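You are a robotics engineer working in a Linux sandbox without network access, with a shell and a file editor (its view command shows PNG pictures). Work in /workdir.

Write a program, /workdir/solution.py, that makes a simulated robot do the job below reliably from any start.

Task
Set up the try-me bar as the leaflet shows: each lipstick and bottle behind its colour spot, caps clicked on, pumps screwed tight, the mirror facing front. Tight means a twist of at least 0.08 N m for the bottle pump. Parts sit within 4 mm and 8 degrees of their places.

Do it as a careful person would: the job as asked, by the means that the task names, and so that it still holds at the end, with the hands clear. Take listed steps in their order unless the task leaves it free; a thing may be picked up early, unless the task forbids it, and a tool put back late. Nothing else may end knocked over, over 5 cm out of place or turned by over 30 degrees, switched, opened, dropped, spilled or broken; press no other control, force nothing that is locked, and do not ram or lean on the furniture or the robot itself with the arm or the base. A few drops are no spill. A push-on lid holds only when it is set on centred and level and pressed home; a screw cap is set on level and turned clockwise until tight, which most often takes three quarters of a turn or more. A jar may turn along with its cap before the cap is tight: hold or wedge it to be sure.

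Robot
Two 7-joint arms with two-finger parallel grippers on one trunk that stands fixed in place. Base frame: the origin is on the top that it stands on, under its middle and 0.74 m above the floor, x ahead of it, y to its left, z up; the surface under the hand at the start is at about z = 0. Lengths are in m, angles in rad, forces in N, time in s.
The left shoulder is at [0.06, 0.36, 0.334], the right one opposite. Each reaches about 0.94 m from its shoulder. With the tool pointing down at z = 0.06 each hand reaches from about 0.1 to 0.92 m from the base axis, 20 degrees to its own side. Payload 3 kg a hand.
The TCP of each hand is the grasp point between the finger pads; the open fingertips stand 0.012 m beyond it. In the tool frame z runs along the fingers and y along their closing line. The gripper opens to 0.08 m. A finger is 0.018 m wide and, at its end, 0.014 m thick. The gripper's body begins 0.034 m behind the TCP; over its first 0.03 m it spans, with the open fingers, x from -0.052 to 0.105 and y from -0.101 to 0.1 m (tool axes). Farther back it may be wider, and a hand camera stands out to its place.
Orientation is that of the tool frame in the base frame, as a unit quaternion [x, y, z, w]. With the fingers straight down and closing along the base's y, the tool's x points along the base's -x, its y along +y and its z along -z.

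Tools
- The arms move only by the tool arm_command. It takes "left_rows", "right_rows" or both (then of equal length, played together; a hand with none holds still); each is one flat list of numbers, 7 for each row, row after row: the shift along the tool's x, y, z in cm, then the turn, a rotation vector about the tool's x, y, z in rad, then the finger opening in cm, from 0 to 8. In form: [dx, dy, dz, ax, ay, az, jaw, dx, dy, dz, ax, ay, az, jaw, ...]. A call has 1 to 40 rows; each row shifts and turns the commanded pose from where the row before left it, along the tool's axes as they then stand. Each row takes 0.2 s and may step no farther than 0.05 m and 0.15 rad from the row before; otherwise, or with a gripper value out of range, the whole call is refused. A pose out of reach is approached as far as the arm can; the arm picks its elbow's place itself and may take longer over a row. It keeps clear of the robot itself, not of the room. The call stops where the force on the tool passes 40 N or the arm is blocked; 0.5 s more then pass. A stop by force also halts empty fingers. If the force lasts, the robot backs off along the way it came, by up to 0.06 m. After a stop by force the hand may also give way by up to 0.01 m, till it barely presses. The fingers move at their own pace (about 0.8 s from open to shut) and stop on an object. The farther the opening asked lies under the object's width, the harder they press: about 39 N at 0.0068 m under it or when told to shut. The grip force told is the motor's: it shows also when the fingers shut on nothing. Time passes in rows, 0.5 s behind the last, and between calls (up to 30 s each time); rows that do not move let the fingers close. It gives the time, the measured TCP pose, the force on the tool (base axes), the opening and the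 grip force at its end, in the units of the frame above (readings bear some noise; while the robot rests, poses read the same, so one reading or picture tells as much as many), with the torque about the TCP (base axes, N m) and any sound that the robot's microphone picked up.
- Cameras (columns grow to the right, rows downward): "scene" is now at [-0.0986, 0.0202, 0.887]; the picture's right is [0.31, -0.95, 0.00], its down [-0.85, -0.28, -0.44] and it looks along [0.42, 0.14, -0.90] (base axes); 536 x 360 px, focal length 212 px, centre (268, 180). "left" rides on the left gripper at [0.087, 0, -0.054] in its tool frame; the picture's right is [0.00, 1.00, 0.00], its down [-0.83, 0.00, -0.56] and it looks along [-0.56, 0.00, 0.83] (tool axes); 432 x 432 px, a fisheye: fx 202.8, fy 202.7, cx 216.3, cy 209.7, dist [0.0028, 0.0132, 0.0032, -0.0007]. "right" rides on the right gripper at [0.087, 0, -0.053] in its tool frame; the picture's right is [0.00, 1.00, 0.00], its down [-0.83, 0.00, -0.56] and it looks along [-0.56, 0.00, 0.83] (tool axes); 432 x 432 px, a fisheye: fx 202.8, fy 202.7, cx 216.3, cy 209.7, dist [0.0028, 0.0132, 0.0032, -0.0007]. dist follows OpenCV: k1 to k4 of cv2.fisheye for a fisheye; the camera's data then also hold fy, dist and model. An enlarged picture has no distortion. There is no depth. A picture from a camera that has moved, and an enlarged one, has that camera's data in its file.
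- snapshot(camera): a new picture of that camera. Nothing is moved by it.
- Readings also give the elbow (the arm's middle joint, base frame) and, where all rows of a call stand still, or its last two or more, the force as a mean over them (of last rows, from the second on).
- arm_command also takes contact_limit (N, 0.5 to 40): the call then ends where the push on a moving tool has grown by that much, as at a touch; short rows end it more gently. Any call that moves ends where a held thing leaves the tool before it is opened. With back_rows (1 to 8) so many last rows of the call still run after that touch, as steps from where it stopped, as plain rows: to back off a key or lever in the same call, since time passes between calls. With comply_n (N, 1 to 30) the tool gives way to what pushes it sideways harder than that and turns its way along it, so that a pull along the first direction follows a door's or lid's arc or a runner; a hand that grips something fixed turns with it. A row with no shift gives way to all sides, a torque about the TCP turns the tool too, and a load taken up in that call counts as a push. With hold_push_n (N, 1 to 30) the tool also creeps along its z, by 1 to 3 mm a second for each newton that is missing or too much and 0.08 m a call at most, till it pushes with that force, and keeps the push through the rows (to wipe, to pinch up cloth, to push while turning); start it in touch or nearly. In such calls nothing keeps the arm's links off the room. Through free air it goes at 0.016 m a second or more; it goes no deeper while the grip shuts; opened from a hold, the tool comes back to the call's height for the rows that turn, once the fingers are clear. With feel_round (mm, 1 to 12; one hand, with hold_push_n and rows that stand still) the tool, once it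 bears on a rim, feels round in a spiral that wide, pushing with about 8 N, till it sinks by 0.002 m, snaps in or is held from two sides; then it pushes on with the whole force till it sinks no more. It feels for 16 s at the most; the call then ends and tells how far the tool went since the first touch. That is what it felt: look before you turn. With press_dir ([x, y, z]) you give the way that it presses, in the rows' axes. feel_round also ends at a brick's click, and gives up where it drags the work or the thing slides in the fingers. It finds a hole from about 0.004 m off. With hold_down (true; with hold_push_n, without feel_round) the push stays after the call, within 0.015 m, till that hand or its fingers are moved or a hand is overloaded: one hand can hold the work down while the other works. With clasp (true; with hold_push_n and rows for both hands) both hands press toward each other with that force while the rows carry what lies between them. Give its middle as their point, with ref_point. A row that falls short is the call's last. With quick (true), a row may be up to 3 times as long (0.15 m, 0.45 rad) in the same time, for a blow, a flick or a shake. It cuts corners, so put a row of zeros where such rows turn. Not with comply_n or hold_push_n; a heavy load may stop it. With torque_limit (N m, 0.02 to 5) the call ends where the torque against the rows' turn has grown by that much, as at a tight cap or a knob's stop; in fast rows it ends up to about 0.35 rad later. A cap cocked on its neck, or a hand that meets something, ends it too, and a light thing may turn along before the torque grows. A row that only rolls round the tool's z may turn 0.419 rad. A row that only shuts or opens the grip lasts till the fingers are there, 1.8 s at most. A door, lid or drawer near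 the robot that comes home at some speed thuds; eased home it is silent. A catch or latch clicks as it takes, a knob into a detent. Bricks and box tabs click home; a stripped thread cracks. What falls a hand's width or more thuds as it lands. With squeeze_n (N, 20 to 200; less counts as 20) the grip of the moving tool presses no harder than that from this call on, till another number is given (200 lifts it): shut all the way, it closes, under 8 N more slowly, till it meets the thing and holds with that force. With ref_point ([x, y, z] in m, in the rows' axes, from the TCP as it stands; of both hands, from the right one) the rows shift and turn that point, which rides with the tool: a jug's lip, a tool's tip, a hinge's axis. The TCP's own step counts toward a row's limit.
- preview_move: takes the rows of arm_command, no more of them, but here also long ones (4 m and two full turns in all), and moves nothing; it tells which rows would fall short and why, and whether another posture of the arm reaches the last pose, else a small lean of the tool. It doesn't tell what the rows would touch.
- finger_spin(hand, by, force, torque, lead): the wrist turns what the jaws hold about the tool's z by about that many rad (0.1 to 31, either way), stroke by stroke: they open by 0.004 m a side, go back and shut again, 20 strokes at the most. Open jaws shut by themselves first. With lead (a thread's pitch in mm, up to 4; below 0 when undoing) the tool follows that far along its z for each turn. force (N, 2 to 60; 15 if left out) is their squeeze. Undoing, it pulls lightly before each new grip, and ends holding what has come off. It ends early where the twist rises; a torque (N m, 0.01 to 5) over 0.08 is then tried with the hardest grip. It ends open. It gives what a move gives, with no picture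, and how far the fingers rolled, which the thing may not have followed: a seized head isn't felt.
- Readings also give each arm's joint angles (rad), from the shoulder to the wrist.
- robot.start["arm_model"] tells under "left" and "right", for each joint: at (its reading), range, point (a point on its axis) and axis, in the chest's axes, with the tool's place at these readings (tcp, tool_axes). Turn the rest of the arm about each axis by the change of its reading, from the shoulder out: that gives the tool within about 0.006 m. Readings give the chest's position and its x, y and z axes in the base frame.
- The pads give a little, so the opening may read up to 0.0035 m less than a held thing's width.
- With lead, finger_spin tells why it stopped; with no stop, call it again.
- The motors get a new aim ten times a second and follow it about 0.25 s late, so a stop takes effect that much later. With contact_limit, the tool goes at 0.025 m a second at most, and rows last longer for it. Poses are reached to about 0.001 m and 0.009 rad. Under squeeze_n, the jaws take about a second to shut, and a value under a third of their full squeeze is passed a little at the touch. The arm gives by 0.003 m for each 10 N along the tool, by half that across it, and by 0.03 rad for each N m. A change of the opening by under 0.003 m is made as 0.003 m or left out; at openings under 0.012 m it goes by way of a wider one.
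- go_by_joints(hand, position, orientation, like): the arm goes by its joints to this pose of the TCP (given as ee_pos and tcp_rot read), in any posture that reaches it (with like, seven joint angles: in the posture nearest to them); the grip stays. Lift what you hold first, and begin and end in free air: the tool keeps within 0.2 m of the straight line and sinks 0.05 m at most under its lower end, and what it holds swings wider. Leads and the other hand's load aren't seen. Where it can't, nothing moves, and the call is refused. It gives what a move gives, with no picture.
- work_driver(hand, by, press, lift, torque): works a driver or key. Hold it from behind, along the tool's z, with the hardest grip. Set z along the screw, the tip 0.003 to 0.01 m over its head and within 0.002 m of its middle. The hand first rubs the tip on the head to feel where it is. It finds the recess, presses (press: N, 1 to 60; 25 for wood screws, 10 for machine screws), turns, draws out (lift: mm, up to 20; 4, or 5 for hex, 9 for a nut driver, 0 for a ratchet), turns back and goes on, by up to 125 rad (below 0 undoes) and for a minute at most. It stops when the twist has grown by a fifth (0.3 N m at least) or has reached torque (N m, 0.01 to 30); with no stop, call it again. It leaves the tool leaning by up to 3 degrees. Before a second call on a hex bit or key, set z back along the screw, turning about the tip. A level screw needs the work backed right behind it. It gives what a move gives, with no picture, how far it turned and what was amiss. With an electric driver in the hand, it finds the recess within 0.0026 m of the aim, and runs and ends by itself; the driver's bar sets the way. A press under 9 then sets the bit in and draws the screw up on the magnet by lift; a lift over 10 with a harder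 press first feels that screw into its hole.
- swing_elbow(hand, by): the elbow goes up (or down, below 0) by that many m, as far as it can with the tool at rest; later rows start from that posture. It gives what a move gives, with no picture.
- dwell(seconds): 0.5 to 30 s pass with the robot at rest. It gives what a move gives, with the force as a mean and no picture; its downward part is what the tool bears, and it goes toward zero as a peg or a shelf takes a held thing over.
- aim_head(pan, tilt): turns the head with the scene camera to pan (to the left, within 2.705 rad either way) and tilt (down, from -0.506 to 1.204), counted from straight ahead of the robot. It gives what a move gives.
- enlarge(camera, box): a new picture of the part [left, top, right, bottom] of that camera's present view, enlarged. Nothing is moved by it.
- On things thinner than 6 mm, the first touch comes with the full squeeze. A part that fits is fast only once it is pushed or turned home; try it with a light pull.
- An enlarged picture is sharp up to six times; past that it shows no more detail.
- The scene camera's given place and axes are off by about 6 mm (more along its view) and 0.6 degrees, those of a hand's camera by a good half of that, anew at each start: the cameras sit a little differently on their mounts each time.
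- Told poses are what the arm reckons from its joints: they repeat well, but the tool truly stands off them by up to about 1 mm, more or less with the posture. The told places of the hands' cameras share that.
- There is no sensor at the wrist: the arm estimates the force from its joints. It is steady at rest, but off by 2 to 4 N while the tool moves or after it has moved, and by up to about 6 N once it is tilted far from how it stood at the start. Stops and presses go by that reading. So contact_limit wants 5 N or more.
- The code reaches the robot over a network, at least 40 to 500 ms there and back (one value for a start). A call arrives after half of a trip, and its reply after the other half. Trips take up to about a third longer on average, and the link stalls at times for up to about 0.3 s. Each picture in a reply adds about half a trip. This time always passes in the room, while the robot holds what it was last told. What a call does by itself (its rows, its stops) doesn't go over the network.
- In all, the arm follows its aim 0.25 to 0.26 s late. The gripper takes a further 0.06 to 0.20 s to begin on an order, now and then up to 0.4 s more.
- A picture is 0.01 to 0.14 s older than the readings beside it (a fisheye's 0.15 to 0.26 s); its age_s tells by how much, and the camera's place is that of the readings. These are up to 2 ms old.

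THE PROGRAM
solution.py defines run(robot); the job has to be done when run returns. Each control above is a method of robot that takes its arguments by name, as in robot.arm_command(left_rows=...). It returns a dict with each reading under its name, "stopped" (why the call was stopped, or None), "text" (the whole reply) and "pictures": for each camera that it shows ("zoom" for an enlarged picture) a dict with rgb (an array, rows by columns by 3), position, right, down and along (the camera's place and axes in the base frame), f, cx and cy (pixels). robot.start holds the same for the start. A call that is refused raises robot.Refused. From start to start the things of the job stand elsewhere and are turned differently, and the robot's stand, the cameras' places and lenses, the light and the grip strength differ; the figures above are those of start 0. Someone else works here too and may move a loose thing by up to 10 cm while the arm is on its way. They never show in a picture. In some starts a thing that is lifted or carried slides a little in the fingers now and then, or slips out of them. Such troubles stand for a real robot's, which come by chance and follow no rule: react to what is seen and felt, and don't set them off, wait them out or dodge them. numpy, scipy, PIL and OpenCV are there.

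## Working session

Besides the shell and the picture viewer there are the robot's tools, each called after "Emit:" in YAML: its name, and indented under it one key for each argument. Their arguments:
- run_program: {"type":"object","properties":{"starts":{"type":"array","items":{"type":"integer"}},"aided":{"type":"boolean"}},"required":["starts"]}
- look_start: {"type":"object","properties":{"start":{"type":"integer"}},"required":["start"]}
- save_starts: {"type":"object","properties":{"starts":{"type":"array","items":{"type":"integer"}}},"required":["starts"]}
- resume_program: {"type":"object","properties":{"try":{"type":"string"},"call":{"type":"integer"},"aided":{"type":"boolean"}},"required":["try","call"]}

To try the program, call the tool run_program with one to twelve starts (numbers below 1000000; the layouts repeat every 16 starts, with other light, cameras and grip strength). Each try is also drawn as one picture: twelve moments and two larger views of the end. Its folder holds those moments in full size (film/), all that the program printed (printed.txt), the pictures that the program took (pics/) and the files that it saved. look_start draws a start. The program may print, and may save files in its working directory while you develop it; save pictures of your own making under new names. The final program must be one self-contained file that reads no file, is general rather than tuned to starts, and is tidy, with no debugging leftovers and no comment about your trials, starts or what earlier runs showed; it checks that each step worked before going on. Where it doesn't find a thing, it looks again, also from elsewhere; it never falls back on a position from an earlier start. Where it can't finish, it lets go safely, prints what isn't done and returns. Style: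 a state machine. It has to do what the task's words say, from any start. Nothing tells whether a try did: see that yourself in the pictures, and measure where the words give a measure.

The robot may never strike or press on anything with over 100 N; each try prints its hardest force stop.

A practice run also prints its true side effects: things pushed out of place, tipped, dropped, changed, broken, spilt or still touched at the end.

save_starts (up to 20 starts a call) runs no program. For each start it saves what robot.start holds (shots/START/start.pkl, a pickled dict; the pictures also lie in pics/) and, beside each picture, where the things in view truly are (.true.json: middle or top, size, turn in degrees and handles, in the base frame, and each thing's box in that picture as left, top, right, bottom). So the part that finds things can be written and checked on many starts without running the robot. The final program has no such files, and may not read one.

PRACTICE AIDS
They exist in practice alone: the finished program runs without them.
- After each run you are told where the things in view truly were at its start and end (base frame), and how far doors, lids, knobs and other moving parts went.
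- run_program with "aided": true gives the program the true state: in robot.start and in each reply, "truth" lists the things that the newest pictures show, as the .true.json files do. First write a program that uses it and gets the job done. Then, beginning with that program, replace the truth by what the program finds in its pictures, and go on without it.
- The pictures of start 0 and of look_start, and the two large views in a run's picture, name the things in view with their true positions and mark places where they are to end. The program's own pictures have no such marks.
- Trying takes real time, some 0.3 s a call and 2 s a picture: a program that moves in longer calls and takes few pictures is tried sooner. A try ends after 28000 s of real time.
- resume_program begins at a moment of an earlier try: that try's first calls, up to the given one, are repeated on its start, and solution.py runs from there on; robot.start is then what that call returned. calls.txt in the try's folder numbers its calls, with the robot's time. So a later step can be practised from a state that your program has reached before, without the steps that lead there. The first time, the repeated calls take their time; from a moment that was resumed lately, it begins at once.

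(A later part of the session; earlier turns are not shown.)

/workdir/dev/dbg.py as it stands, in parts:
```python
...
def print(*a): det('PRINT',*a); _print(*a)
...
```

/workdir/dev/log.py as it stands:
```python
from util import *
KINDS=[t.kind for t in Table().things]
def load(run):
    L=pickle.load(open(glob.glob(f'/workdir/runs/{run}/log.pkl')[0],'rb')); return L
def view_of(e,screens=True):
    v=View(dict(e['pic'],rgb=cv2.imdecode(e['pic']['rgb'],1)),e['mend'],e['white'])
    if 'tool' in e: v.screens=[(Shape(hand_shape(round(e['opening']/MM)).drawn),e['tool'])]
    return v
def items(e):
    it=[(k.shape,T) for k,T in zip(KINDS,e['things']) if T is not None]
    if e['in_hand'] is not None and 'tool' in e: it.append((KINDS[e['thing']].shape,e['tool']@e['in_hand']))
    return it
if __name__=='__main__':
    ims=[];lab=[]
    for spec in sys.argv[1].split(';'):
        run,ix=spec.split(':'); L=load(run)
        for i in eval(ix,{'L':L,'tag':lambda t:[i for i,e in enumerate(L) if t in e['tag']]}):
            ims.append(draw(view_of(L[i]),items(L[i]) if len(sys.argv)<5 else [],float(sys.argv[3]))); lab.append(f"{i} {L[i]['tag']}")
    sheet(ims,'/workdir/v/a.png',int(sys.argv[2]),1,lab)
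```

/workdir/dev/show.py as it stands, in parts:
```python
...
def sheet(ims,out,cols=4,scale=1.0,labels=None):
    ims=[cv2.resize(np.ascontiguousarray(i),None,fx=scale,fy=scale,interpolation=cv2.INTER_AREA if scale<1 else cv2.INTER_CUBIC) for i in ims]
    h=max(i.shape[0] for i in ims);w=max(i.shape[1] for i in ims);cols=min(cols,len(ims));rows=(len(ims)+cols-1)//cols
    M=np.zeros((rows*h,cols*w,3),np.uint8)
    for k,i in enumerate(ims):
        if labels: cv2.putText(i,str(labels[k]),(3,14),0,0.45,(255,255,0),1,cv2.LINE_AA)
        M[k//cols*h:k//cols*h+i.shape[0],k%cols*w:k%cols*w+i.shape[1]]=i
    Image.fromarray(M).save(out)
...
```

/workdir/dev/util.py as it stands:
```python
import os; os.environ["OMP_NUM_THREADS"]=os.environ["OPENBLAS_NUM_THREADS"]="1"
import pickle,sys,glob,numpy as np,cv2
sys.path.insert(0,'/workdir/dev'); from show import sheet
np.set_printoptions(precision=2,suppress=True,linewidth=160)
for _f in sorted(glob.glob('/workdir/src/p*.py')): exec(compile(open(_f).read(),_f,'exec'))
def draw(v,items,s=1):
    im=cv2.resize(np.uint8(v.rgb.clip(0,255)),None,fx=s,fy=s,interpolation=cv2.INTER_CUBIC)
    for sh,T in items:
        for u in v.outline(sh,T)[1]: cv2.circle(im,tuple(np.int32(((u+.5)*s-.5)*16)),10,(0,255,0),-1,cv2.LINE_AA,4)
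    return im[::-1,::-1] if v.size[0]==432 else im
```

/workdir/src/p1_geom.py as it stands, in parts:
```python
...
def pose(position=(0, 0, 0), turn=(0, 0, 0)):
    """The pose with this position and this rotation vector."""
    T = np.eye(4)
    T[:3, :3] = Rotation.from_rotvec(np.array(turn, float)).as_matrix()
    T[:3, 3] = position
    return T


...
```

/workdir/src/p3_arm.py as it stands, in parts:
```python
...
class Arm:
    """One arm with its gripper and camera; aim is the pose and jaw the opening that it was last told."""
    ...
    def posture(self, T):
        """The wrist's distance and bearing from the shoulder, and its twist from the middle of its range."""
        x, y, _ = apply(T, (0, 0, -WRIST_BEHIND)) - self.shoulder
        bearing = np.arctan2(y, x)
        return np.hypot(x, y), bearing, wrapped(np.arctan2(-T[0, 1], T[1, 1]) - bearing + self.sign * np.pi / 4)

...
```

Emit:
run_program:
  starts: [0,1,2,3,4,5]
  aided: true

```text
start 0: the program ran to its end; ended at 531 s after 238 calls; force stops 0; side effects: none; picture: runs/016_start0/film.png
truly, at the start (base frame, m): try-me bar middle [0.369, 0.036, 0.016], turned -95.0 degrees; ruby tester lipstick middle [0.454, 0.269, 0.035], turned -114.0 degrees; coral tester lipstick middle [0.334, 0.216, 0.035], turned -17.0 degrees; petal tester lipstick middle [0.386, 0.258, 0.035], turned -124.0 degrees; plum tester lipstick middle [0.253, 0.235, 0.035], turned -99.0 degrees; buff tester bottle middle [0.543, -0.147, 0.037], turned -104.0 degrees; pecan tester bottle middle [0.318, -0.178, 0.037], turned 139.0 degrees; tester mirror middle [0.416, 0.469, 0.067], turned -95.0 degrees; swab pot middle [0.607, -0.157, 0.039], turned 51.0 degrees; bottle pump middle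 [0.185, -0.155, 0.052], turned -52.0 degrees; bottle pump middle [0.224, -0.206, 0.052], turned -52.0 degrees; mirror rest middle [0.413, 0.469, 0.011], turned -95.0 degrees; try-me bar leaflet middle [0.589, 0.127, 0.133], turned -90.0 degrees; broad security case middle [0.445, -0.39, 0.038], turned -86.0 degrees
truly, at the end (base frame, m): try-me bar middle [0.369, 0.036, 0.016], turned -95.0 degrees; ruby tester lipstick middle [0.454, 0.269, 0.035], turned -114.0 degrees; coral tester lipstick middle [0.334, 0.216, 0.035], turned -17.0 degrees; petal tester lipstick middle [0.386, 0.258, 0.035], turned -124.0 degrees; plum tester lipstick middle [0.253, 0.235, 0.035], turned -99.0 degrees; buff tester bottle middle [0.543, -0.147, 0.037], turned -104.0 degrees; pecan tester bottle middle [0.413, 0.079, 0.047], turned -95.0 degrees; tester mirror middle [0.416, 0.469, 0.067], turned -95.0 degrees; swab pot middle [0.607, -0.157, 0.039], turned 51.0 degrees; lipstick cap middle [0.248, 0.11, 0.021], turned 140.0 degrees; lipstick cap middle [0.215, 0.054, 0.021], turned 85.0 degrees; lipstick cap middle [0.25, -0.031, 0.021], turned 82.0 degrees; pump holder middle [0.205, -0.181, 0.028], turned -52.0 degrees; squat case lid middle [0.27, -0.59, 0.015], turned -85.0 degrees; slim security case middle [0.445, -0.495, 0.046], turned -98.0 degrees; tall security case middle [0.335, -0.41, 0.054], turned -84.0 degrees
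choose: the buff bottle is not in sight, or not in reach
choose: the buff bottle is not in sight, or not in reach
choose: the buff bottle is not in sight, or not in reach
approach: the left arm did not get there (out of reach)
approach: the left arm did not get there (out of reach)
Not done: buff bottle, pump of the buff bottle, pump of the pecan bottle, swab pot, mirror, ruby lipstick, coral lipstick, petal lipstick, plum lipstick, cap of the ruby lipstick, cap of the coral lipstick, cap of the petal lipstick, cap of the plum lipstick

start 1: the program ran to its end; ended at 453 s after 196 calls; force stops 0; side effects: tb bottle0 is still touched; picture: runs/016_start1/film.png
truly, at the start (base frame, m): try-me bar middle [0.366, 0.098, 0.016], turned -84.0 degrees; ruby tester lipstick middle [0.382, 0.364, 0.035], turned -84.0 degrees; coral tester lipstick middle [0.287, 0.307, 0.035], turned -119.0 degrees; petal tester lipstick middle [0.391, 0.298, 0.035], turned -73.0 degrees; plum tester lipstick middle [0.259, 0.361, 0.035], turned -73.0 degrees; buff tester bottle middle [0.354, -0.248, 0.037], turned -114.0 degrees; pecan tester bottle middle [0.389, -0.18, 0.037], turned -83.0 degrees; tester mirror middle [0.315, 0.497, 0.067], turned -121.0 degrees; swab pot middle [0.514, -0.15, 0.039], turned 26.0 degrees; lipstick cap middle [0.182, 0.128, 0.021], turned 80.0 degrees; lipstick cap middle [0.204, 0.047, 0.021], turned 81.0 degrees; lipstick cap middle [0.245, 0.03, 0.021], turned 93.0 degrees; lipstick cap middle [0.185, -0.014, 0.021], turned 86.0 degrees; bottle pump middle [0.203, -0.122, 0.052], turned -71.0 degrees; bottle pump middle [0.224, -0.182, 0.052], turned -71.0 degrees; try-me bar leaflet middle [0.595, 0.136, 0.133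], turned -96.0 degrees
truly, at the end (base frame, m): try-me bar middle [0.366, 0.098, 0.016], turned -84.0 degrees; ruby tester lipstick middle [0.382, 0.364, 0.035], turned -84.0 degrees; coral tester lipstick middle [0.287, 0.307, 0.035], turned -119.0 degrees; petal tester lipstick middle [0.391, 0.298, 0.035], turned -73.0 degrees; plum tester lipstick middle [0.259, 0.361, 0.035], turned -73.0 degrees; buff tester bottle middle [0.356, -0.249, 0.039], turned -115.0 degrees; pecan tester bottle middle [0.41, 0.16, 0.054], turned -58.0 degrees; tester mirror middle [0.315, 0.497, 0.067], turned -121.0 degrees; swab pot middle [0.514, -0.15, 0.039], turned 26.0 degrees; lipstick cap middle [0.204, 0.047, 0.021], turned 81.0 degrees; lipstick cap middle [0.245, 0.03, 0.021], turned 93.0 degrees; lipstick cap middle [0.185, -0.014, 0.021], turned 86.0 degrees; bottle pump middle [0.203, -0.122, 0.052], turned -71.0 degrees; bottle pump middle [0.224, -0.182, 0.052], turned -71.0 degrees; tall security case middle [0.335, -0.36, 0.054], turned -84.0 degrees; broad security case middle [0.445, -0.34, 0.038], turned -86.0 degrees
seat: the pecan bottle has left the fingers
carry: the right arm did not get there (out of reach)
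carry: the right arm did not get there (out of reach)
carry: the right arm did not get there (out of reach)
carry: the right arm did not get there (out of reach)
Not done: buff bottle, pecan bottle, pump of the buff bottle, pump of the pecan bottle, swab pot, mirror, ruby lipstick, coral lipstick, petal lipstick, plum lipstick, cap of the ruby lipstick, cap of the coral lipstick, cap of the petal lipstick, cap of the plum lipstick

start 2: the program ran to its end; ended at 1440 s after 850 calls; force stops 0; side effects: none; picture: runs/016_start2/film.png
truly, at the start (base frame, m): try-me bar middle [0.367, 0.031, 0.016], turned -92.0 degrees; ruby tester lipstick middle [0.367, 0.223, 0.035], turned -55.0 degrees; coral tester lipstick middle [0.257, 0.253, 0.035], turned 59.0 degrees; petal tester lipstick middle [0.428, 0.292, 0.035], turned -92.0 degrees; plum tester lipstick middle [0.28, 0.316, 0.035], turned 85.0 degrees; buff tester bottle middle [0.431, -0.309, 0.037], turned -75.0 degrees; pecan tester bottle middle [0.386, -0.162, 0.037], turned -82.0 degrees; tester mirror middle [0.446, 0.419, 0.067], turned -121.0 degrees; swab pot middle [0.508, -0.233, 0.039], turned 117.0 degrees; lipstick cap middle [0.194, 0.139, 0.021], turned 113.0 degrees; lipstick cap middle [0.217, 0.064, 0.021], turned 76.0 degrees; lipstick cap middle [0.218, 0.018, 0.021], turned 88.0 degrees; lipstick cap middle [0.161, -0.02, 0.021], turned -48.0 degrees; bottle pump middle [0.279, -0.209, 0.052], turned -114.0 degrees; bottle pump middle [0.253, -0.267, 0.052], turned -114.0 degrees; mirror rest middle [0.443, 0.421, 0.011], turned -121.0 degrees
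truly, at the end (base frame, m): try-me bar middle [0.367, 0.031, 0.016], turned -92.0 degrees; ruby tester lipstick middle [0.342, 0.131, 0.051], turned 178.0 degrees; coral tester lipstick middle [0.339, 0.066, 0.051], turned 178.0 degrees; petal tester lipstick middle [0.338, 0.0, 0.051], turned -92.0 degrees; plum tester lipstick middle [0.335, -0.067, 0.051], turned -1.0 degrees; buff tester bottle middle [0.411, 0.142, 0.047], turned -91.0 degrees; pecan tester bottle middle [0.409, 0.076, 0.047], turned 89.0 degrees; tester mirror middle [0.418, -0.007, 0.073], turned -92.0 degrees; swab pot middle [0.402, -0.083, 0.051], turned 99.0 degrees; lipstick cap middle [0.335, -0.067, 0.073], turned 68.0 degrees; lipstick cap middle [0.338, 0.0, 0.073], turned 74.0 degrees; lipstick cap middle [0.339, 0.066, 0.073], turned 145.0 degrees; lipstick cap middle [0.342, 0.131, 0.073], turned 145.0 degrees; bottle pump middle [0.411, 0.142, 0.068], turned 30.0 degrees; bottle pump middle [0.409, 0.076, 0.068], turned 75.0 degrees; shipping label middle [0.22, 0.69, 0.075], turned -90.0 degrees
inspect: the cap is not where it should be
inspect: the cap is not where it should be
inspect: the cap is not where it should be
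inspect: the cap is not where it should be
The try-me bar is set up.

start 3: the program ran to its end; ended at 1570 s after 880 calls; force stops 0; side effects: none; picture: runs/016_start3/film.png
truly, at the start (base frame, m): try-me bar middle [0.35, 0.051, 0.016], turned -87.0 degrees; ruby tester lipstick middle [0.242, 0.251, 0.035], turned -95.0 degrees; coral tester lipstick middle [0.2, 0.199, 0.035], turned -167.0 degrees; petal tester lipstick middle [0.291, 0.26, 0.035], turned 40.0 degrees; plum tester lipstick middle [0.274, 0.346, 0.035], turned -51.0 degrees; buff tester bottle middle [0.35, -0.312, 0.037], turned -110.0 degrees; pecan tester bottle middle [0.359, -0.145, 0.037], turned -80.0 degrees; tester mirror middle [0.392, 0.463, 0.067], turned -94.0 degrees; swab pot middle [0.545, -0.166, 0.039], turned 125.0 degrees; lipstick cap middle [0.216, 0.109, 0.021], turned 92.0 degrees; lipstick cap middle [0.183, 0.039, 0.021], turned 67.0 degrees; lipstick cap middle [0.203, -0.005, 0.021], turned 87.0 degrees; bottle pump middle [0.274, -0.15, 0.052], turned -87.0 degrees; bottle pump middle [0.278, -0.214, 0.052], turned -87.0 degrees; try-me bar leaflet middle [0.566, 0.129, 0.133], turned -88.0 degrees; mirror rest middle [0.389, 0.463, 0.011], turned -94.0 degrees
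truly, at the end (base frame, m): try-me bar middle [0.35, 0.051, 0.016], turned -87.0 degrees; ruby tester lipstick middle [0.317, 0.148, 0.051], turned -87.0 degrees; coral tester lipstick middle [0.32, 0.083, 0.051], turned 3.0 degrees; petal tester lipstick middle [0.323, 0.017, 0.051], turned 3.0 degrees; plum tester lipstick middle [0.326, -0.049, 0.051], turned -177.0 degrees; buff tester bottle middle [0.384, 0.164, 0.047], turned -86.0 degrees; pecan tester bottle middle [0.387, 0.098, 0.047], turned 94.0 degrees; tester mirror middle [0.407, 0.017, 0.072], turned -87.0 degrees; swab pot middle [0.394, -0.06, 0.051], turned 68.0 degrees; lipstick cap middle [0.317, 0.148, 0.073], turned -45.0 degrees; lipstick cap middle [0.32, 0.083, 0.073], turned 50.0 degrees; lipstick cap middle [0.323, 0.017, 0.073], turned 10.0 degrees; lipstick cap middle [0.326, -0.049, 0.073], turned -43.0 degrees; bottle pump middle [0.387, 0.098, 0.068], turned 155.0 degrees; bottle pump middle [0.384, 0.164, 0.068], turned 139.0 degrees; try-me bar leaflet middle [0.566, 0.129, 0.133], turned -88.0 degrees
inspect: the mirror is not where it should be
inspect: the cap is not where it should be
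inspect: the cap is not where it should be
inspect: the cap is not where it should be
inspect: the cap is not where it should be
The try-me bar is set up.

start 4: the program ran to its end; ended at 1338 s after 743 calls; force stops 0; side effects: none; picture: runs/016_start4/film.png
truly, at the start (base frame, m): try-me bar middle [0.35, -0.01, 0.016], turned -111.0 degrees; ruby tester lipstick middle [0.332, 0.275, 0.035], turned 94.0 degrees; coral tester lipstick middle [0.148, 0.077, 0.035], turned -130.0 degrees; petal tester lipstick middle [0.268, 0.183, 0.035], turned -60.0 degrees; plum tester lipstick middle [0.155, 0.145, 0.035], turned -63.0 degrees; buff tester bottle middle [0.321, -0.366, 0.037], turned -93.0 degrees; pecan tester bottle middle [0.439, -0.21, 0.037], turned -72.0 degrees; tester mirror middle [0.43, 0.274, 0.067], turned -81.0 degrees; swab pot middle [0.455, -0.301, 0.039], turned 84.0 degrees; lipstick cap middle [0.2, 0.14, 0.021], turned 97.0 degrees; lipstick cap middle [0.171, -0.098, 0.021], turned 178.0 degrees; bottle pump middle [0.285, -0.214, 0.052], turned -98.0 degrees; bottle pump middle [0.276, -0.278, 0.052], turned -98.0 degrees; try-me bar leaflet middle [0.593, 0.026, 0.133], turned -91.0 degrees; mirror rest middle [0.427, 0.273, 0.011], turned -81.0 degrees; broad security case middle [0.395, -0.44, 0.038], turned -86.0 degrees
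truly, at the end (base frame, m): try-me bar middle [0.35, -0.01, 0.016], turned -111.0 degrees; ruby tester lipstick middle [0.36, 0.092, 0.051], turned -112.0 degrees; coral tester lipstick middle [0.336, 0.03, 0.051], turned 159.0 degrees; petal tester lipstick middle [0.312, -0.03, 0.051], turned -111.0 degrees; plum tester lipstick middle [0.288, -0.092, 0.051], turned -111.0 degrees; buff tester bottle middle [0.428, 0.079, 0.047], turned -110.0 degrees; pecan tester bottle middle [0.404, 0.018, 0.047], turned -110.0 degrees; tester mirror middle [0.385, -0.063, 0.073], turned -111.0 degrees; swab pot middle [0.346, -0.13, 0.051], turned 48.0 degrees; lipstick cap middle [0.2, 0.14, 0.021], turned 97.0 degrees; lipstick cap middle [0.148, -0.045, 0.021], turned 97.0 degrees; lipstick cap middle [0.091, -0.094, 0.021], turned 179.0 degrees; bottle pump middle [0.428, 0.079, 0.068], turned 16.0 degrees; bottle pump middle [0.404, 0.018, 0.068], turned 134.0 degrees; pump holder middle [0.28, -0.246, 0.028], turned -98.0 degrees; slim security case middle [0.395, -0.545, 0.046], turned -98.0 degrees
inspect: the cap is not where it should be
grip: the cap is not where it should be
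grip: the cap is not where it should be
grip: the cap is not where it should be
reach: the cap is not where it should be
Not done: cap of the coral lipstick, cap of the petal lipstick, cap of the plum lipstick

start 5: the program ran to its end; ended at 1043 s after 599 calls; force stops 0; side effects: tb lip0 is still touched; picture: runs/016_start5/film.png
truly, at the start (base frame, m): try-me bar middle [0.325, 0.063, 0.016], turned -95.0 degrees; ruby tester lipstick middle [0.363, 0.247, 0.035], turned -75.0 degrees; coral tester lipstick middle [0.217, 0.28, 0.035], turned -103.0 degrees; petal tester lipstick middle [0.443, 0.16, 0.035], turned -85.0 degrees; plum tester lipstick middle [0.292, 0.387, 0.035], turned -81.0 degrees; buff tester bottle middle [0.326, -0.249, 0.037], turned -112.0 degrees; pecan tester bottle middle [0.292, -0.184, 0.037], turned -55.0 degrees; tester mirror middle [0.467, 0.358, 0.067], turned -76.0 degrees; swab pot middle [0.404, -0.149, 0.039], turned 164.0 degrees; lipstick cap middle [0.17, 0.221, 0.021], turned 7.0 degrees; lipstick cap middle [0.196, 0.171, 0.021], turned 125.0 degrees; lipstick cap middle [0.158, 0.082, 0.021], turned 72.0 degrees; bottle pump middle [0.171, -0.152, 0.052], turned -53.0 degrees; bottle pump middle [0.209, -0.203, 0.052], turned -53.0 degrees; try-me bar leaflet middle [0.581, 0.058, 0.133], turned -87.0 degrees; mirror rest middle [0.464, 0.357, 0.011], turned -76.0 degrees
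truly, at the end (base frame, m): try-me bar middle [0.325, 0.063, 0.016], turned -95.0 degrees; ruby tester lipstick middle [0.355, 0.238, 0.126], turned -68.0 degrees; coral tester lipstick middle [0.217, 0.282, 0.035], turned -100.0 degrees; petal tester lipstick middle [0.443, 0.16, 0.035], turned -85.0 degrees; plum tester lipstick middle [0.287, -0.033, 0.051], turned 85.0 degrees; buff tester bottle middle [0.375, 0.171, 0.047], turned -93.0 degrees; pecan tester bottle middle [0.369, 0.105, 0.047], turned -4.0 degrees; tester mirror middle [0.375, 0.021, 0.073], turned -95.0 degrees; swab pot middle [0.353, -0.053, 0.051], turned 159.0 degrees; lipstick cap middle [0.17, 0.221, 0.021], turned 7.0 degrees; lipstick cap middle [0.196, 0.171, 0.021], turned 125.0 degrees; lipstick cap middle [0.158, 0.082, 0.021], turned 72.0 degrees; lipstick cap middle [0.114, 0.09, 0.021], turned 53.0 degrees; bottle pump middle [0.369, 0.105, 0.068], turned 176.0 degrees; bottle pump middle [0.375, 0.171, 0.068], turned -79.0 degrees; mirror rest middle [0.463, 0.357, 0.011], turned -76.0 degrees
carry: the right arm did not get there (out of reach)
carry: the right arm did not get there (out of reach)
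carry: the right arm did not get there (out of reach)
carry: the right arm did not get there (out of reach)
carry: the right arm did not get there (out of reach)
Not done: ruby lipstick, coral lipstick, petal lipstick, cap of the ruby lipstick, cap of the coral lipstick, cap of the petal lipstick, cap of the plum lipstick
```

```bash
cd /workdir && grep -h -E "MOVED|PREVIEW" runs/016_*/detail.txt | cut -c1-520 | sort | uniq -c; grep -h -m1 "^survey" runs/016_*/detail.txt | cut -c1-50; echo; sed -n '2,22p' runs/016_start1/detail.txt | cut -c1-220; echo; grep -B6 -m1 "PRINT" runs/016_start5/detail.txt | cut -c1-200; grep -B1 "PRINT app" runs/016_start0/detail.txt | cut -c1-200; grep -h "heard" runs/016_*/detail.txt | cut -c1-150
```

```text
      1   MOVED coral tester lipstick [0.22 0.28 0.04] tilt 0 from [array([0.22, 0.28, 0.04])] seen at seat/measure_load 91
      1   MOVED lipstick cap [ 0.09 -0.09  0.02] tilt 0 from  seen at reach/look_closely 180
      1   MOVED ruby tester lipstick [0.36 0.25 0.04] tilt 0 from [array([0.36, 0.25, 0.04])] seen at seat/measure_load 97
      1   PREVIEW left hand would fall short: row 6, 7, 10, 11, 12 (row 6: the arm would meet the other arm; short by 0.021 m and 0.157 rad; another posture of the arm reaches the last pose)
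      1   PREVIEW left hand would fall short: row 6, 7, 8, 10, 11, 12 (row 6: the arm would meet the other arm; short by 0.025 m and 0.192 rad; another posture of the arm reaches the last pose)
      2   PREVIEW left hand would fall short: row 6, 7, 8, 10, 11, 12 (row 6: the arm would meet the other arm; short by 0.027 m and 0.209 rad; another posture of the arm reaches the last pose)
      4   PREVIEW left hand would fall short: row 8, 9, 10, 12, 13, 14 (row 8: the arm would meet the other arm; short by 0.033 m and 0.175 rad; another posture of the arm reaches the last pose)
      4   PREVIEW left hand would fall short: row 8, 9, 12, 13 (row 8: the arm would meet the other arm; short by 0.005 m and 0.017 rad; another posture of the arm reaches the last pose)
      1   PREVIEW right hand would fall short: row 11, 12, 13, 14, 15, 16 (row 11: the arm would meet the other arm; short by 0.039 m and 0.628 rad; another posture of the arm reaches the last pose)
      1   PREVIEW right hand would fall short: row 13, 14, 15, 16, 17, 18 (row 13: the arm would meet the other arm; short by 0.032 m and 0.506 rad; another posture of the arm reaches the last pose)
      1   PREVIEW right hand would fall short: row 13, 14, 15, 16, 17, 18 (row 13: the arm would meet the other arm; short by 0.036 m and 0.593 rad; another posture of the arm reaches the last pose)
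      1   PREVIEW right hand would fall short: row 13, 14, 15, 16, 17, 18 (row 13: the arm would meet the other arm; short by 0.039 m and 0.628 rad; another posture of the arm reaches the last pose)
      1   PREVIEW right hand would fall short: row 8, 9, 10, 11, 12, 13, 14 (row 8: the arm would meet the other arm; short by 0.058 m and 0.209 rad; another posture of the arm reaches the last pose)
survey t=140.7 wall 0.737 bar[368  37] lea[492 126
survey t=143.2 wall 0.739 bar[367  97] lea[500 143
survey t=124.9 wall 0.738 bar[366  32] lea[491 106
survey t=131.6 wall 0.688 bar[349  51] lea[470 125
survey t=124.0 wall 0.688 bar[350 -10] lea[498  25
survey t=129.1 wall 0.686 bar[324  63] lea[489  55

== t=143.2 pecan bottle->pecan bottle right cost 3.5 h54 tilt0 at [ 390. -181.] cpu 0.2
  close#26 reach like 0.86 [0.4 0.1 0. ][ 0.  -0.   0.1]
    t=189.2 r {'contact': 8} p=[ 389.2 -181.    52.5] F=[1.2, 0.1, -0.2] o=50.0/0.2  
  close#27 grip like 0.60 [-1.7 -0.7  0. ][ 0.  -0.  -0.3]
  load#27 share 0.81 [-1.1 -0.1  0.4][0. 0. 0.]
PRINT seat: the pecan bottle has left the fingers
survey t=278.4 wall 0.739 bar[367  97] lea[500 143] pec LOST buf[ 354 -249] rub[383 363] cor[287 307] pet[391 298] plu[260 360] pum[ 214 -153] pum[ 203 -122] pum[ 224 -183] mir[312 498] mir[314 497] swa[ 517 -150] cap[20
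== t=278.4 buff bottle->buff bottle right cost 10.9 h54 tilt36 at [ 355. -249.] cpu 0.1
  close#42 reach like 1.26 [-0.3  0.4 -0.2][ 0.   0.  -0.1]
    t=309.3 r {'contact': 8} p=[ 355.4 -248.1   53.5] F=[0.4, 0.6, 2.6] o=50.0/0.1  
  close#43 grip like 1.26 [ 0.2 -0.5  0.1][-0.2 -0.   0.3]
PRINT carry: the right arm did not get there (out of reach)
PRINT carry: the right arm did not get there (out of reach)
survey t=407.2 wall 0.739 bar[367  97] lea[500 143] pec LOST buf[ 354 -247] rub[383 363] cor[287 307] pet[391 298] plu[260 360] pum[ 214 -153] pum[ 203 -122] pum[ 224 -183] mir[312 498] mir[314 497] swa[ 517 -150] cap[20
== t=407.2 buff bottle->buff bottle right cost 10.9 h54 tilt36 at [ 355. -247.] cpu 0.1
  close#58 reach like 1.28 [-0.2  0.  -0.2][-0.  -0.   0.1]
    t=436.4 r {'contact': 8} p=[ 355.4 -246.6   52.9] F=[-1.4, 0.6, 3.5] o=49.9/0.0  
  close#59 grip like 1.29 [ 0.  -0.7  0. ][ 0.  0. -0.]
PRINT carry: the right arm did not get there (out of reach)
PRINT carry: the right arm did not get there (out of reach)
PRINT Not done: buff bottle, pecan bottle, pump of the buff bottle, pump of the pecan bottle, swab pot, mirror, ruby lipstick, coral lipstick, petal lipstick, plum lipstick, cap of the ruby lipstick, cap of the coral lip

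    t=838.6 l {'contact': 6} p=[287.8 -32.4  58.3] F=[2.1, -2.7, 2.1] o=19.1/33.4 TOUCH 
  close#86 inspect like 0.63 [-0.2 -0.5 -0.1][-0.2  0.   0.3]
== t=852.5 coral lipstick->coral lipstick right cost 13.3 h41 tilt36 at [216. 281.] cpu 0.1
  close#88 reach like 0.91 [-0.4  0.8 -0.3][ 2.2 -0.  -3. ]
    t=874.5 r {'contact': 8} p=[217.9 281.3  40.3] F=[-1.9, -0.2, 4.5] o=33.1/0.1  
  close#89 grip like 0.72 [0.3 1.2 0.2][ 1.3 -0.  -1.8]
PRINT carry: the right arm did not get there (out of reach)
== t=431.6 pump->pump of the pecan bottle left cost 7.3 h14 tilt0 at [ 184. -154.] cpu 0.5
PRINT approach: the left arm did not get there (out of reach)
--
== t=515.0 pump->pump of the pecan bottle left cost 7.3 h14 tilt0 at [ 184. -154.] cpu 0.5
PRINT approach: the left arm did not get there (out of reach)
    t=1005.6 l {'contact': 14} p=[342.6 131.2  83.9] F=[-0.3, -1.6, -0.4] o=20.5/22.6 TOUCH ['heard: snap']
    t=1120.7 r {'contact': 14} p=[339.6 -66.2  83.8] F=[-0.6, 0.0, 1.3] o=20.1/22.8 TOUCH ['heard: snap']
    t=1255.0 l {'contact': 14} p=[338.1  65.   84.5] F=[0.4, -1.0, -1.1] o=20.5/22.9 TOUCH ['heard: snap']
    t=1366.3 r {'contact': 14} p=[337.7  -0.1  83.9] F=[0.7, 0.2, 2.3] o=20.1/22.5 TOUCH ['heard: snap']
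    t=1147.1 r {'contact': 14} p=[326.9 -48.5  84. ] F=[0.5, -0.1, 1.6] o=20.0/39.6 TOUCH ['heard: snap']
    t=1281.5 r {'contact': 14} p=[324.   17.1  84.5] F=[1.6, 1.7, 2.4] o=20.2/39.7 TOUCH ['heard: snap']
    t=1411.7 r {'contact': 14} p=[320.2  82.9  84.6] F=[0.1, -0.4, 3.8] o=20.5/39.6 TOUCH ['heard: snap']
    t=1564.6 r {'contact': 14} p=[315.6 148.6  84.7] F=[3.5, 0.3, 3.4] o=20.0/39.7 TOUCH ['heard: snap']
    t=976.5 l {'contact': 14} p=[358.8  92.1  84.3] F=[-1.0, 0.3, -0.2] o=19.8/44.1 TOUCH ['heard: snap']
```

```bash
cd /workdir && for s in 0 1 2 3 4 5; do echo -n "$s: "; grep -E "^==|true-nominal" runs/016_start$s/detail.txt | python3 -c "
import sys,re
o=[];n=0
for l in sys.stdin:
    if l.startswith('=='): name=l.split()[2][:3]; n=0
    else:
        n+=1
        if n==2 or name=='xx': o.append(name+re.sub(r' +',' ',l[l.index('['):l.index(']')+1]).replace('[ ','[')+'t'+l.split('tilt')[1].split()[0])
print(' '.join(o))"; done
```

```text
0: pec[-1.7 0.3 -0.2]t0
1: 
2: pec[-1. 0. -0.1]t0 buf[1.3 0.2 0.5]t0 pum[-0.7 0.4 0. ]t1 pum[0.1 0.3 0.7]t0 swa[1.1 0.6 -0.5]t0 mir[-1.3 -0.5 -0.2]t1 pet[0.3 0.4 -0.3]t0 plu[0.4 0.4 0.8]t0 rub[0.7 0.2 -1.1]t0 cor[0.8 -0. -0.1]t0 cap[-0. 0.4 -0.2]t0 cap[4.2 0.7 0.9]t0 cap[-0.9 -0.1 -0.2]t0 cap[-1.3 0.5 0.1]t1
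3: pec[1.9 0.6 0.2]t0 buf[0.7 -0.9 -0.7]t0 pum[-0.4 0.7 0.9]t1 pum[0.1 -0. 0.1]t0 swa[1.2 -0. 0.3]t0 mir[-0.8 -0.1 0.2]t0 plu[0.8 0.7 0.6]t1 cor[-0.3 -0.5 0.1]t1 pet[-0.3 0.6 0.7]t0 rub[0.6 -0.4 -0.3]t0 cap[0.9 0.7 0.7]t0 cap[0.9 0.1 0.3]t0 cap[-0.3 -0.2 -0.1]t1 cap[0.7 -0.3 -0.2]t0
4: pec[0.2 0.2 0.4]t1 buf[1.2 0.6 0.9]t0 pum[-0.7 -0.3 1.5]t0 pum[0. -0. 0.3]t0 swa[0.8 0.6 -0.2]t0 mir[-1.6 -0.8 0.4]t0 pet[-0.2 0.2 0.1]t0 rub[0. 0.7 -0.4]t1 plu[1.7 0.1 0.6]t1 cor[0.3 0.4 -0.1]t0 cap[-2. 0.2 0. ]t0
5: pec[-1.6 0.3 0.1]t0 buf[0.8 0.2 -0.2]t0 pum[-0.7 0.7 0. ]t0 pum[-0.7 0.1 0.8]t0 swa[-1.6 0.2 0.3]t0 mir[-1.7 -0.2 -0. ]t0 plu[-0.7 -0.8 -1.6]t1 cor[-0.4 0.5 0.6]t0 rub[1.4 0.2 0.4]t0 rub[-0.3 0.3 -0.1]t0 rub[-0.2 -0.1 0.9]t0
```

```bash
cd /workdir && python3 - <<'E'
import sys; sys.path.insert(0,'dev')
from log import *
for run,h,ix in (('016_start1','right',(41,43)),('015_start1','right',(35,36)),('016_start5','right',(87,89,90,95,96)),('016_start0','left',(-14,-1))):
  L=load(run)
  for i in ix:
        e=L[i];q=np.array(e['readings'][h+'_joint angles'])
        a=Arm.__new__(Arm); a.sign=1 if h=='left' else -1; a.shoulder=np.array([.06,.36*a.sign,.334])
        T=pose(e['readings'][h+'_ee_pos'],Rotation.from_quat(e['readings'][h+'_tcp_rot']).as_rotvec())
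        o='left' if h=='right' else 'right'
        print(run,i,e['tag'][:9],q,T[:3,3],T[:3,2],np.array(a.posture(T)),'goal',np.array(a.posture(e['goal']@e['hold'])) if e.get('goal') is not None else '','other',np.array(e['readings'][o+'_joint angles'][:4]))
E
python3 dev/log.py "016_start1:[26,27,28,29,32,34,35,38]" 4 1 x; grep -n -A8 "^83 " runs/016_start1/calls.txt | head -0; sed -n '/ 189\.[0-9] s/,+9p' runs/016_start1/calls.txt
```

```text
016_start1 41 approach [-1.74  0.45  2.35  2.51 -0.53  1.61 -0.22] [ 0.35 -0.25  0.28] [-0.25 -0.54 -0.81] [ 0.41  0.57 -0.22] goal [ 0.74  0.91 -1.59] other [-0.4  -0.41 -0.29  2.54]
016_start1 43 grip/look [-1.73 -0.38  2.33  2.63 -0.09  0.78 -0.51] [ 0.35 -0.25  0.05] [-0.24 -0.54 -0.81] [ 0.41  0.57 -0.21] goal [ 0.74  0.91 -1.59] other [-0.4  -0.41 -0.29  2.54]
015_start1 35 grip/look [-1.54 -0.42  2.16  2.64  0.02  0.8  -0.6 ] [ 0.36 -0.25  0.06] [-0.24 -0.54 -0.81] [ 0.41  0.57 -0.21] goal  other [-0.67 -0.47 -0.07  2.37]
015_start1 36 seat/meas [-1.61 -1.14  2.44  1.04  0.25  1.64 -0.73] [0.39 0.21 0.12] [ 0.07 -0.59 -0.81] [ 0.77  1.14 -0.24] goal  other [-0.67 -0.47 -0.07  2.37]
016_start5 87 approach [-1.17 -0.73  2.06  1.6   1.2   1.58  0.96] [0.22 0.28 0.28] [-0.57  0.16 -0.81] [ 0.67  1.15 -2.21] goal [0.48 1.32 0.94] other [-0.5  -0.48 -0.22  2.37]
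016_start5 89 grip/look [-1.38 -1.03  2.4   1.56  1.35  1.34  0.7 ] [0.22 0.28 0.04] [-0.58  0.13 -0.81] [ 0.67  1.15 -2.16] goal [0.48 1.32 0.94] other [-0.5  -0.48 -0.22  2.37]
016_start5 90 seat/meas [-1.43 -0.96  2.46  1.56  1.24  1.32  0.71] [0.22 0.28 0.06] [-0.58  0.11 -0.81] [ 0.68  1.15 -2.12] goal [ 0.68  1.15 -2.12] other [-0.5  -0.48 -0.22  2.37]
016_start5 95 grip/look [-1.53 -1.14  2.48  1.24  0.36  1.26 -0.83] [0.36 0.25 0.04] [ 0.11 -0.4  -0.91] [ 0.74  1.19 -0.13] goal [0.56 1.28 0.99] other [-0.5  -0.48 -0.22  2.37]
016_start5 96 seat/meas [-1.56 -1.11  2.49  1.21  0.36  1.33 -0.73] [0.36 0.25 0.06] [ 0.06 -0.4  -0.92] [ 0.75  1.17 -0.24] goal [ 0.75  1.17 -0.24] other [-0.5  -0.48 -0.22  2.37]
016_start0 -14 survey [-0.26 -0.52 -0.41  2.37 -0.21  1.26  0.04] [0.36 0.64 0.4 ] [-0.  0. -1.] [0.41 0.75 0.64] goal  other [-1.35 -0.54  0.51  2.36]
016_start0 -1 survey [ 0.29 -0.7  -0.92  2.52 -0.6   1.16 -1.23] [0.36 0.62 0.31] [ 0.  0. -1.] [ 0.4   0.72 -0.93] goal  other [-1.35 -0.55  0.51  2.36]
74 189.2 s arm_command
75 190.6 s arm_command
76 191.7 s arm_command
77 192.8 s arm_command
78 194.0 s arm_command
79 195.1 s arm_command
80 196.8 s arm_command
81 197.3 s enlarge
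82 197.9 s snapshot
83 202.4 s arm_command
```

View /workdir/v/a.png

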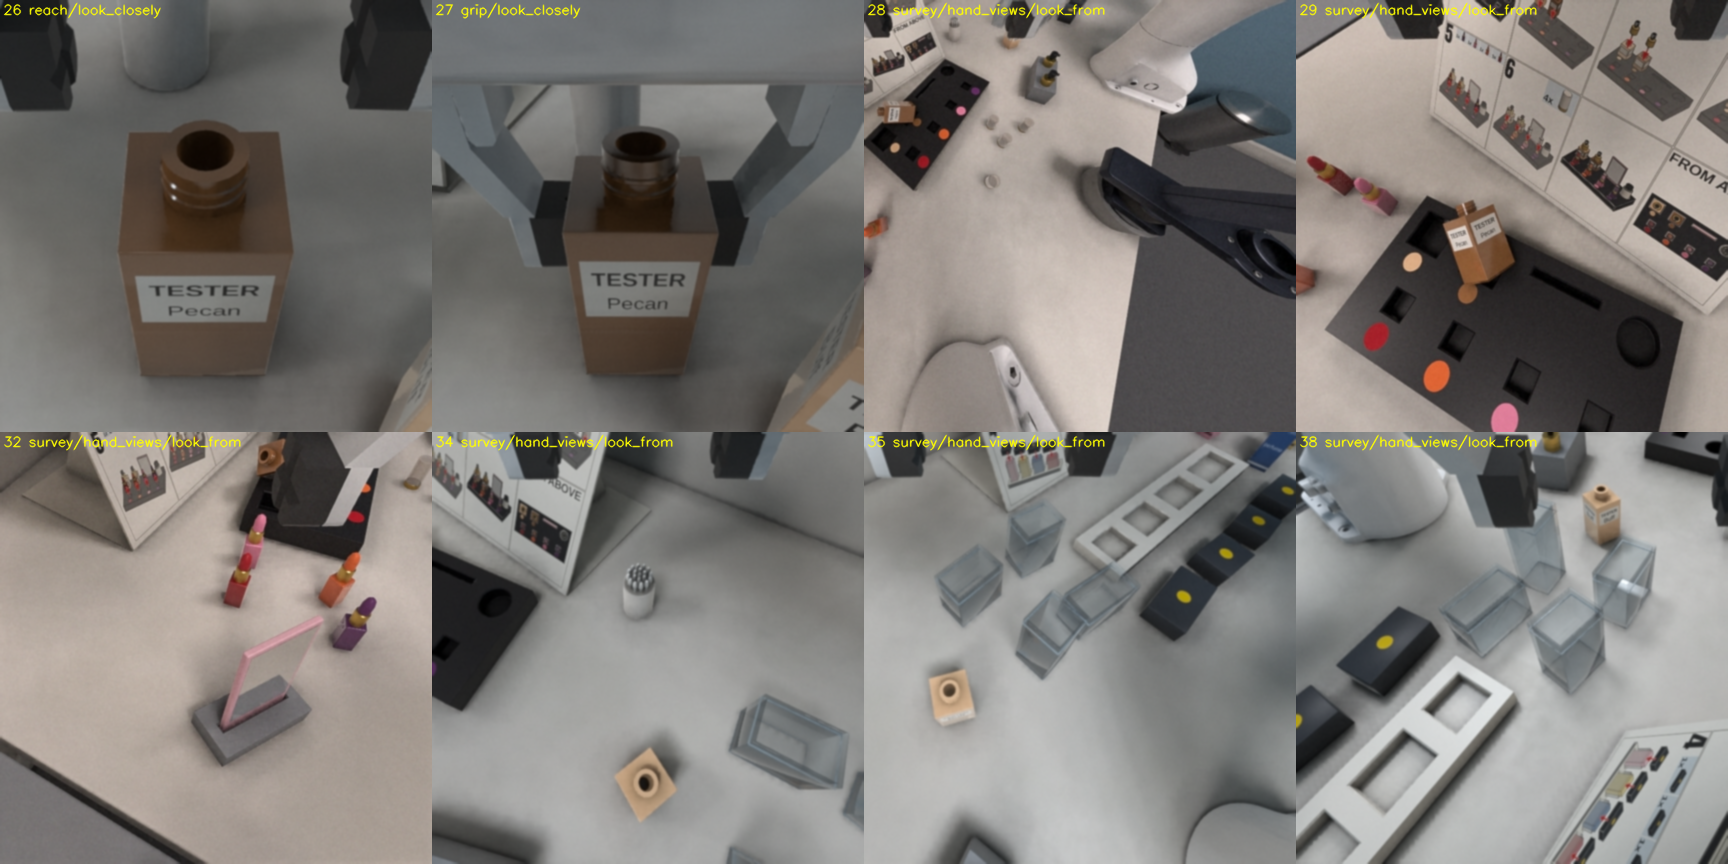

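```bash
cd /workdir && python3 dev/log.py "016_start2:[i for i,e in enumerate(L) if e.get('kind')=='cap' and ('closely' in e['tag'] or 'load' in e['tag'])][5:11];016_start4:[i for i,e in enumerate(L) if e.get('kind')=='cap' and ('closely' in e['tag'])][:6]" 6 .7; python3 - <<'E'
import sys; sys.path.insert(0,'dev')
from util import *
sheet([cv2.imread(f'shots/{s}/pics/000_scene.png')[...,::-1].copy() for s in (1,3,5,7,9,12)],'v/b.png',3,1)
E
```

```text
Traceback (most recent call last):
  File "/workdir/dev/log.py", line 16, in <module>
    run,ix=spec.split(':'); L=load(run)
    ^^^^^^
ValueError: too many values to unpack (expected 2)
```

View /workdir/v/a.png

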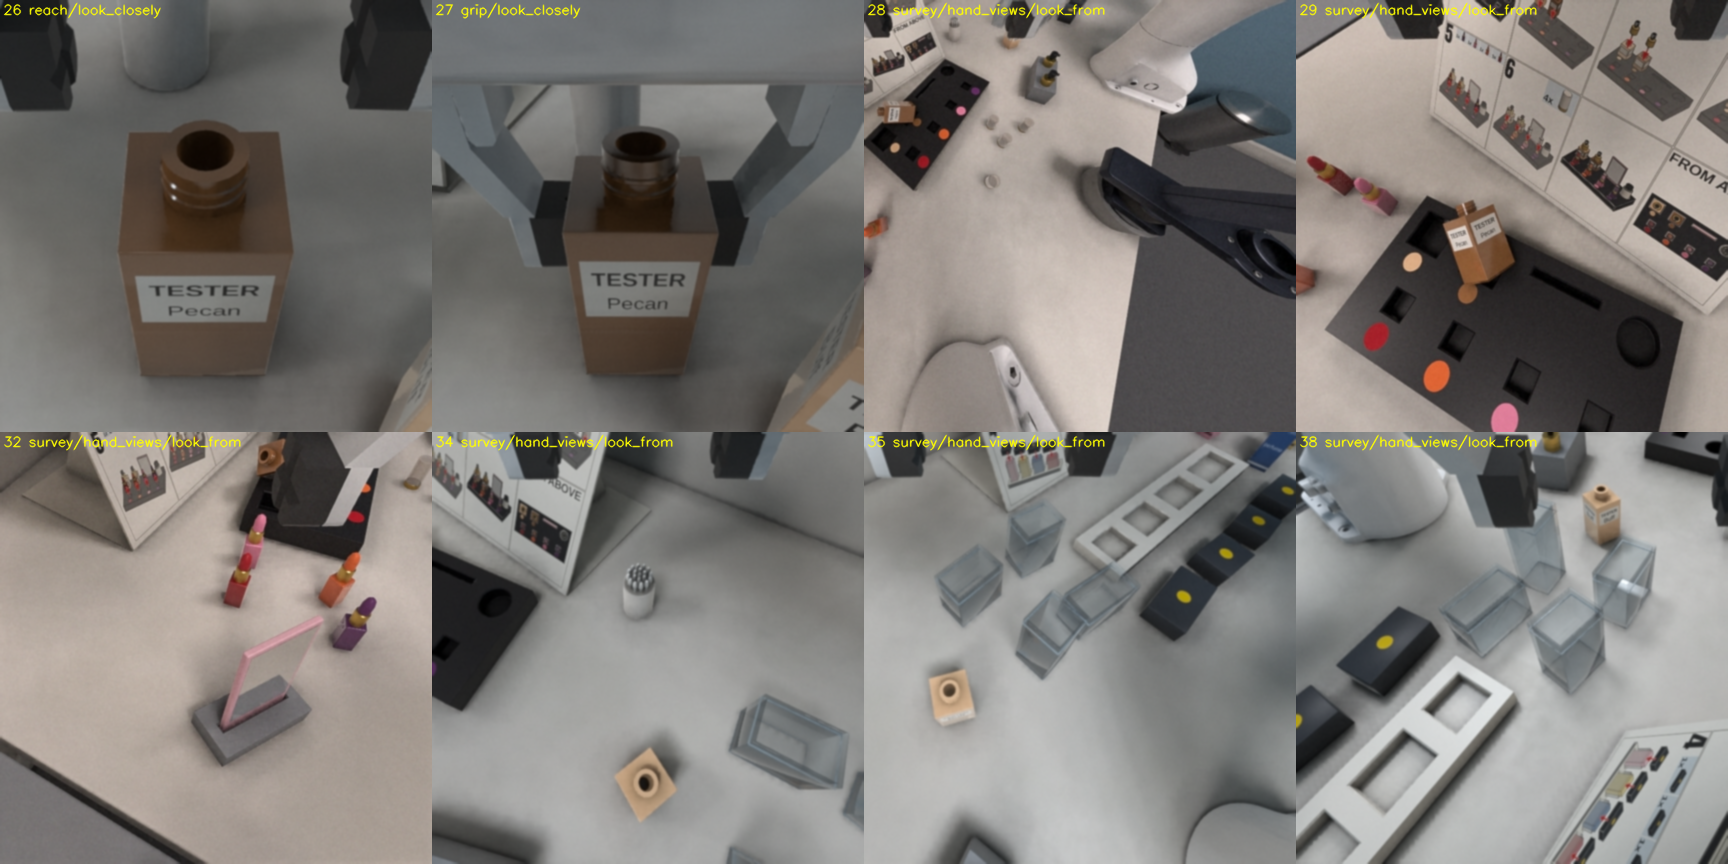

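View /workdir/v/b.png

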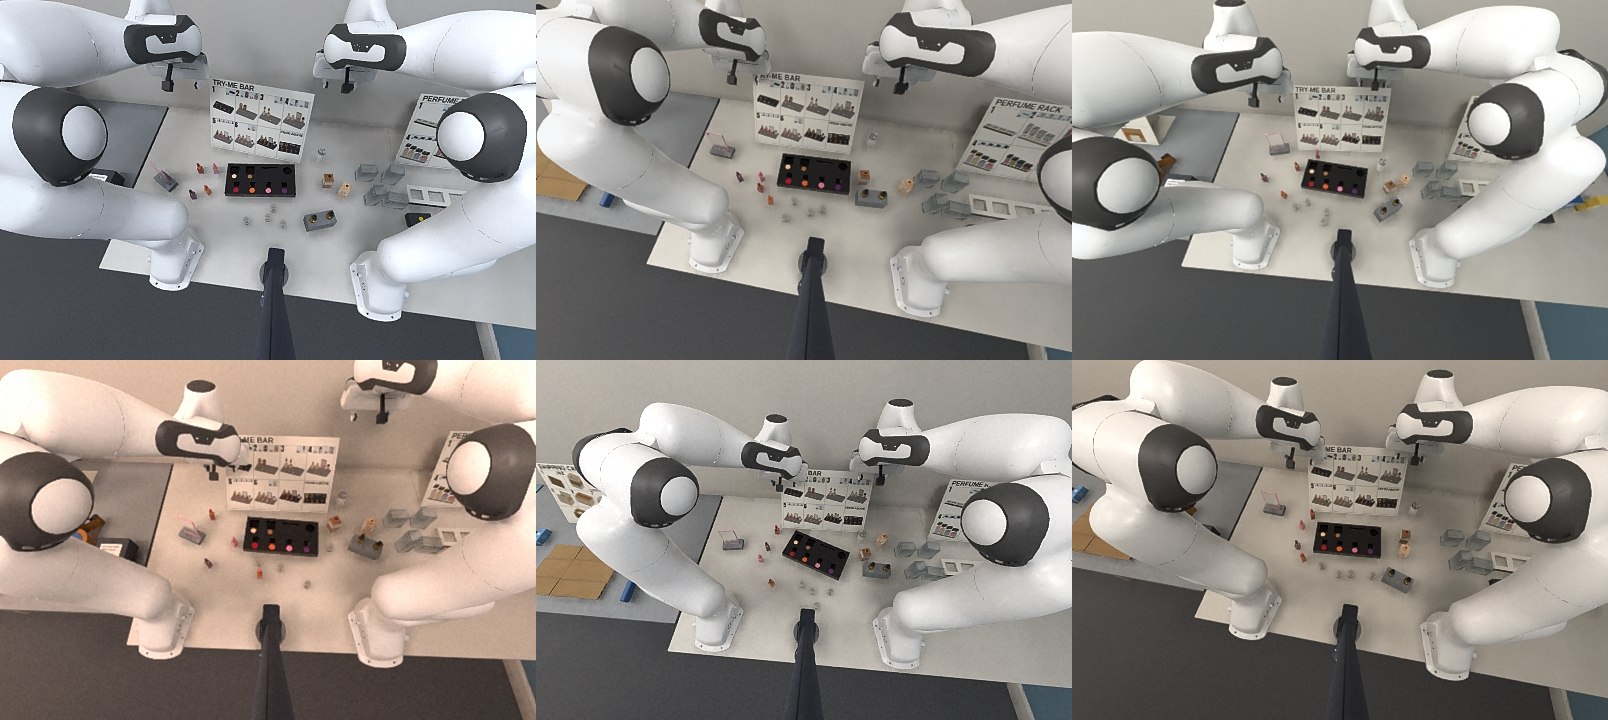

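```bash
cd /workdir && sed -i "s/spec.split(':')/spec.split(':',1)/" dev/log.py && python3 dev/log.py "016_start2:[i for i,e in enumerate(L) if e.get('kind')=='cap' and ('closely' in e['tag'] or 'load' in e['tag'])][5:11];016_start4:[i for i,e in enumerate(L) if e.get('kind')=='cap' and ('closely' in e['tag'])][:6]" 6 .7
```

```text
(no output)
```

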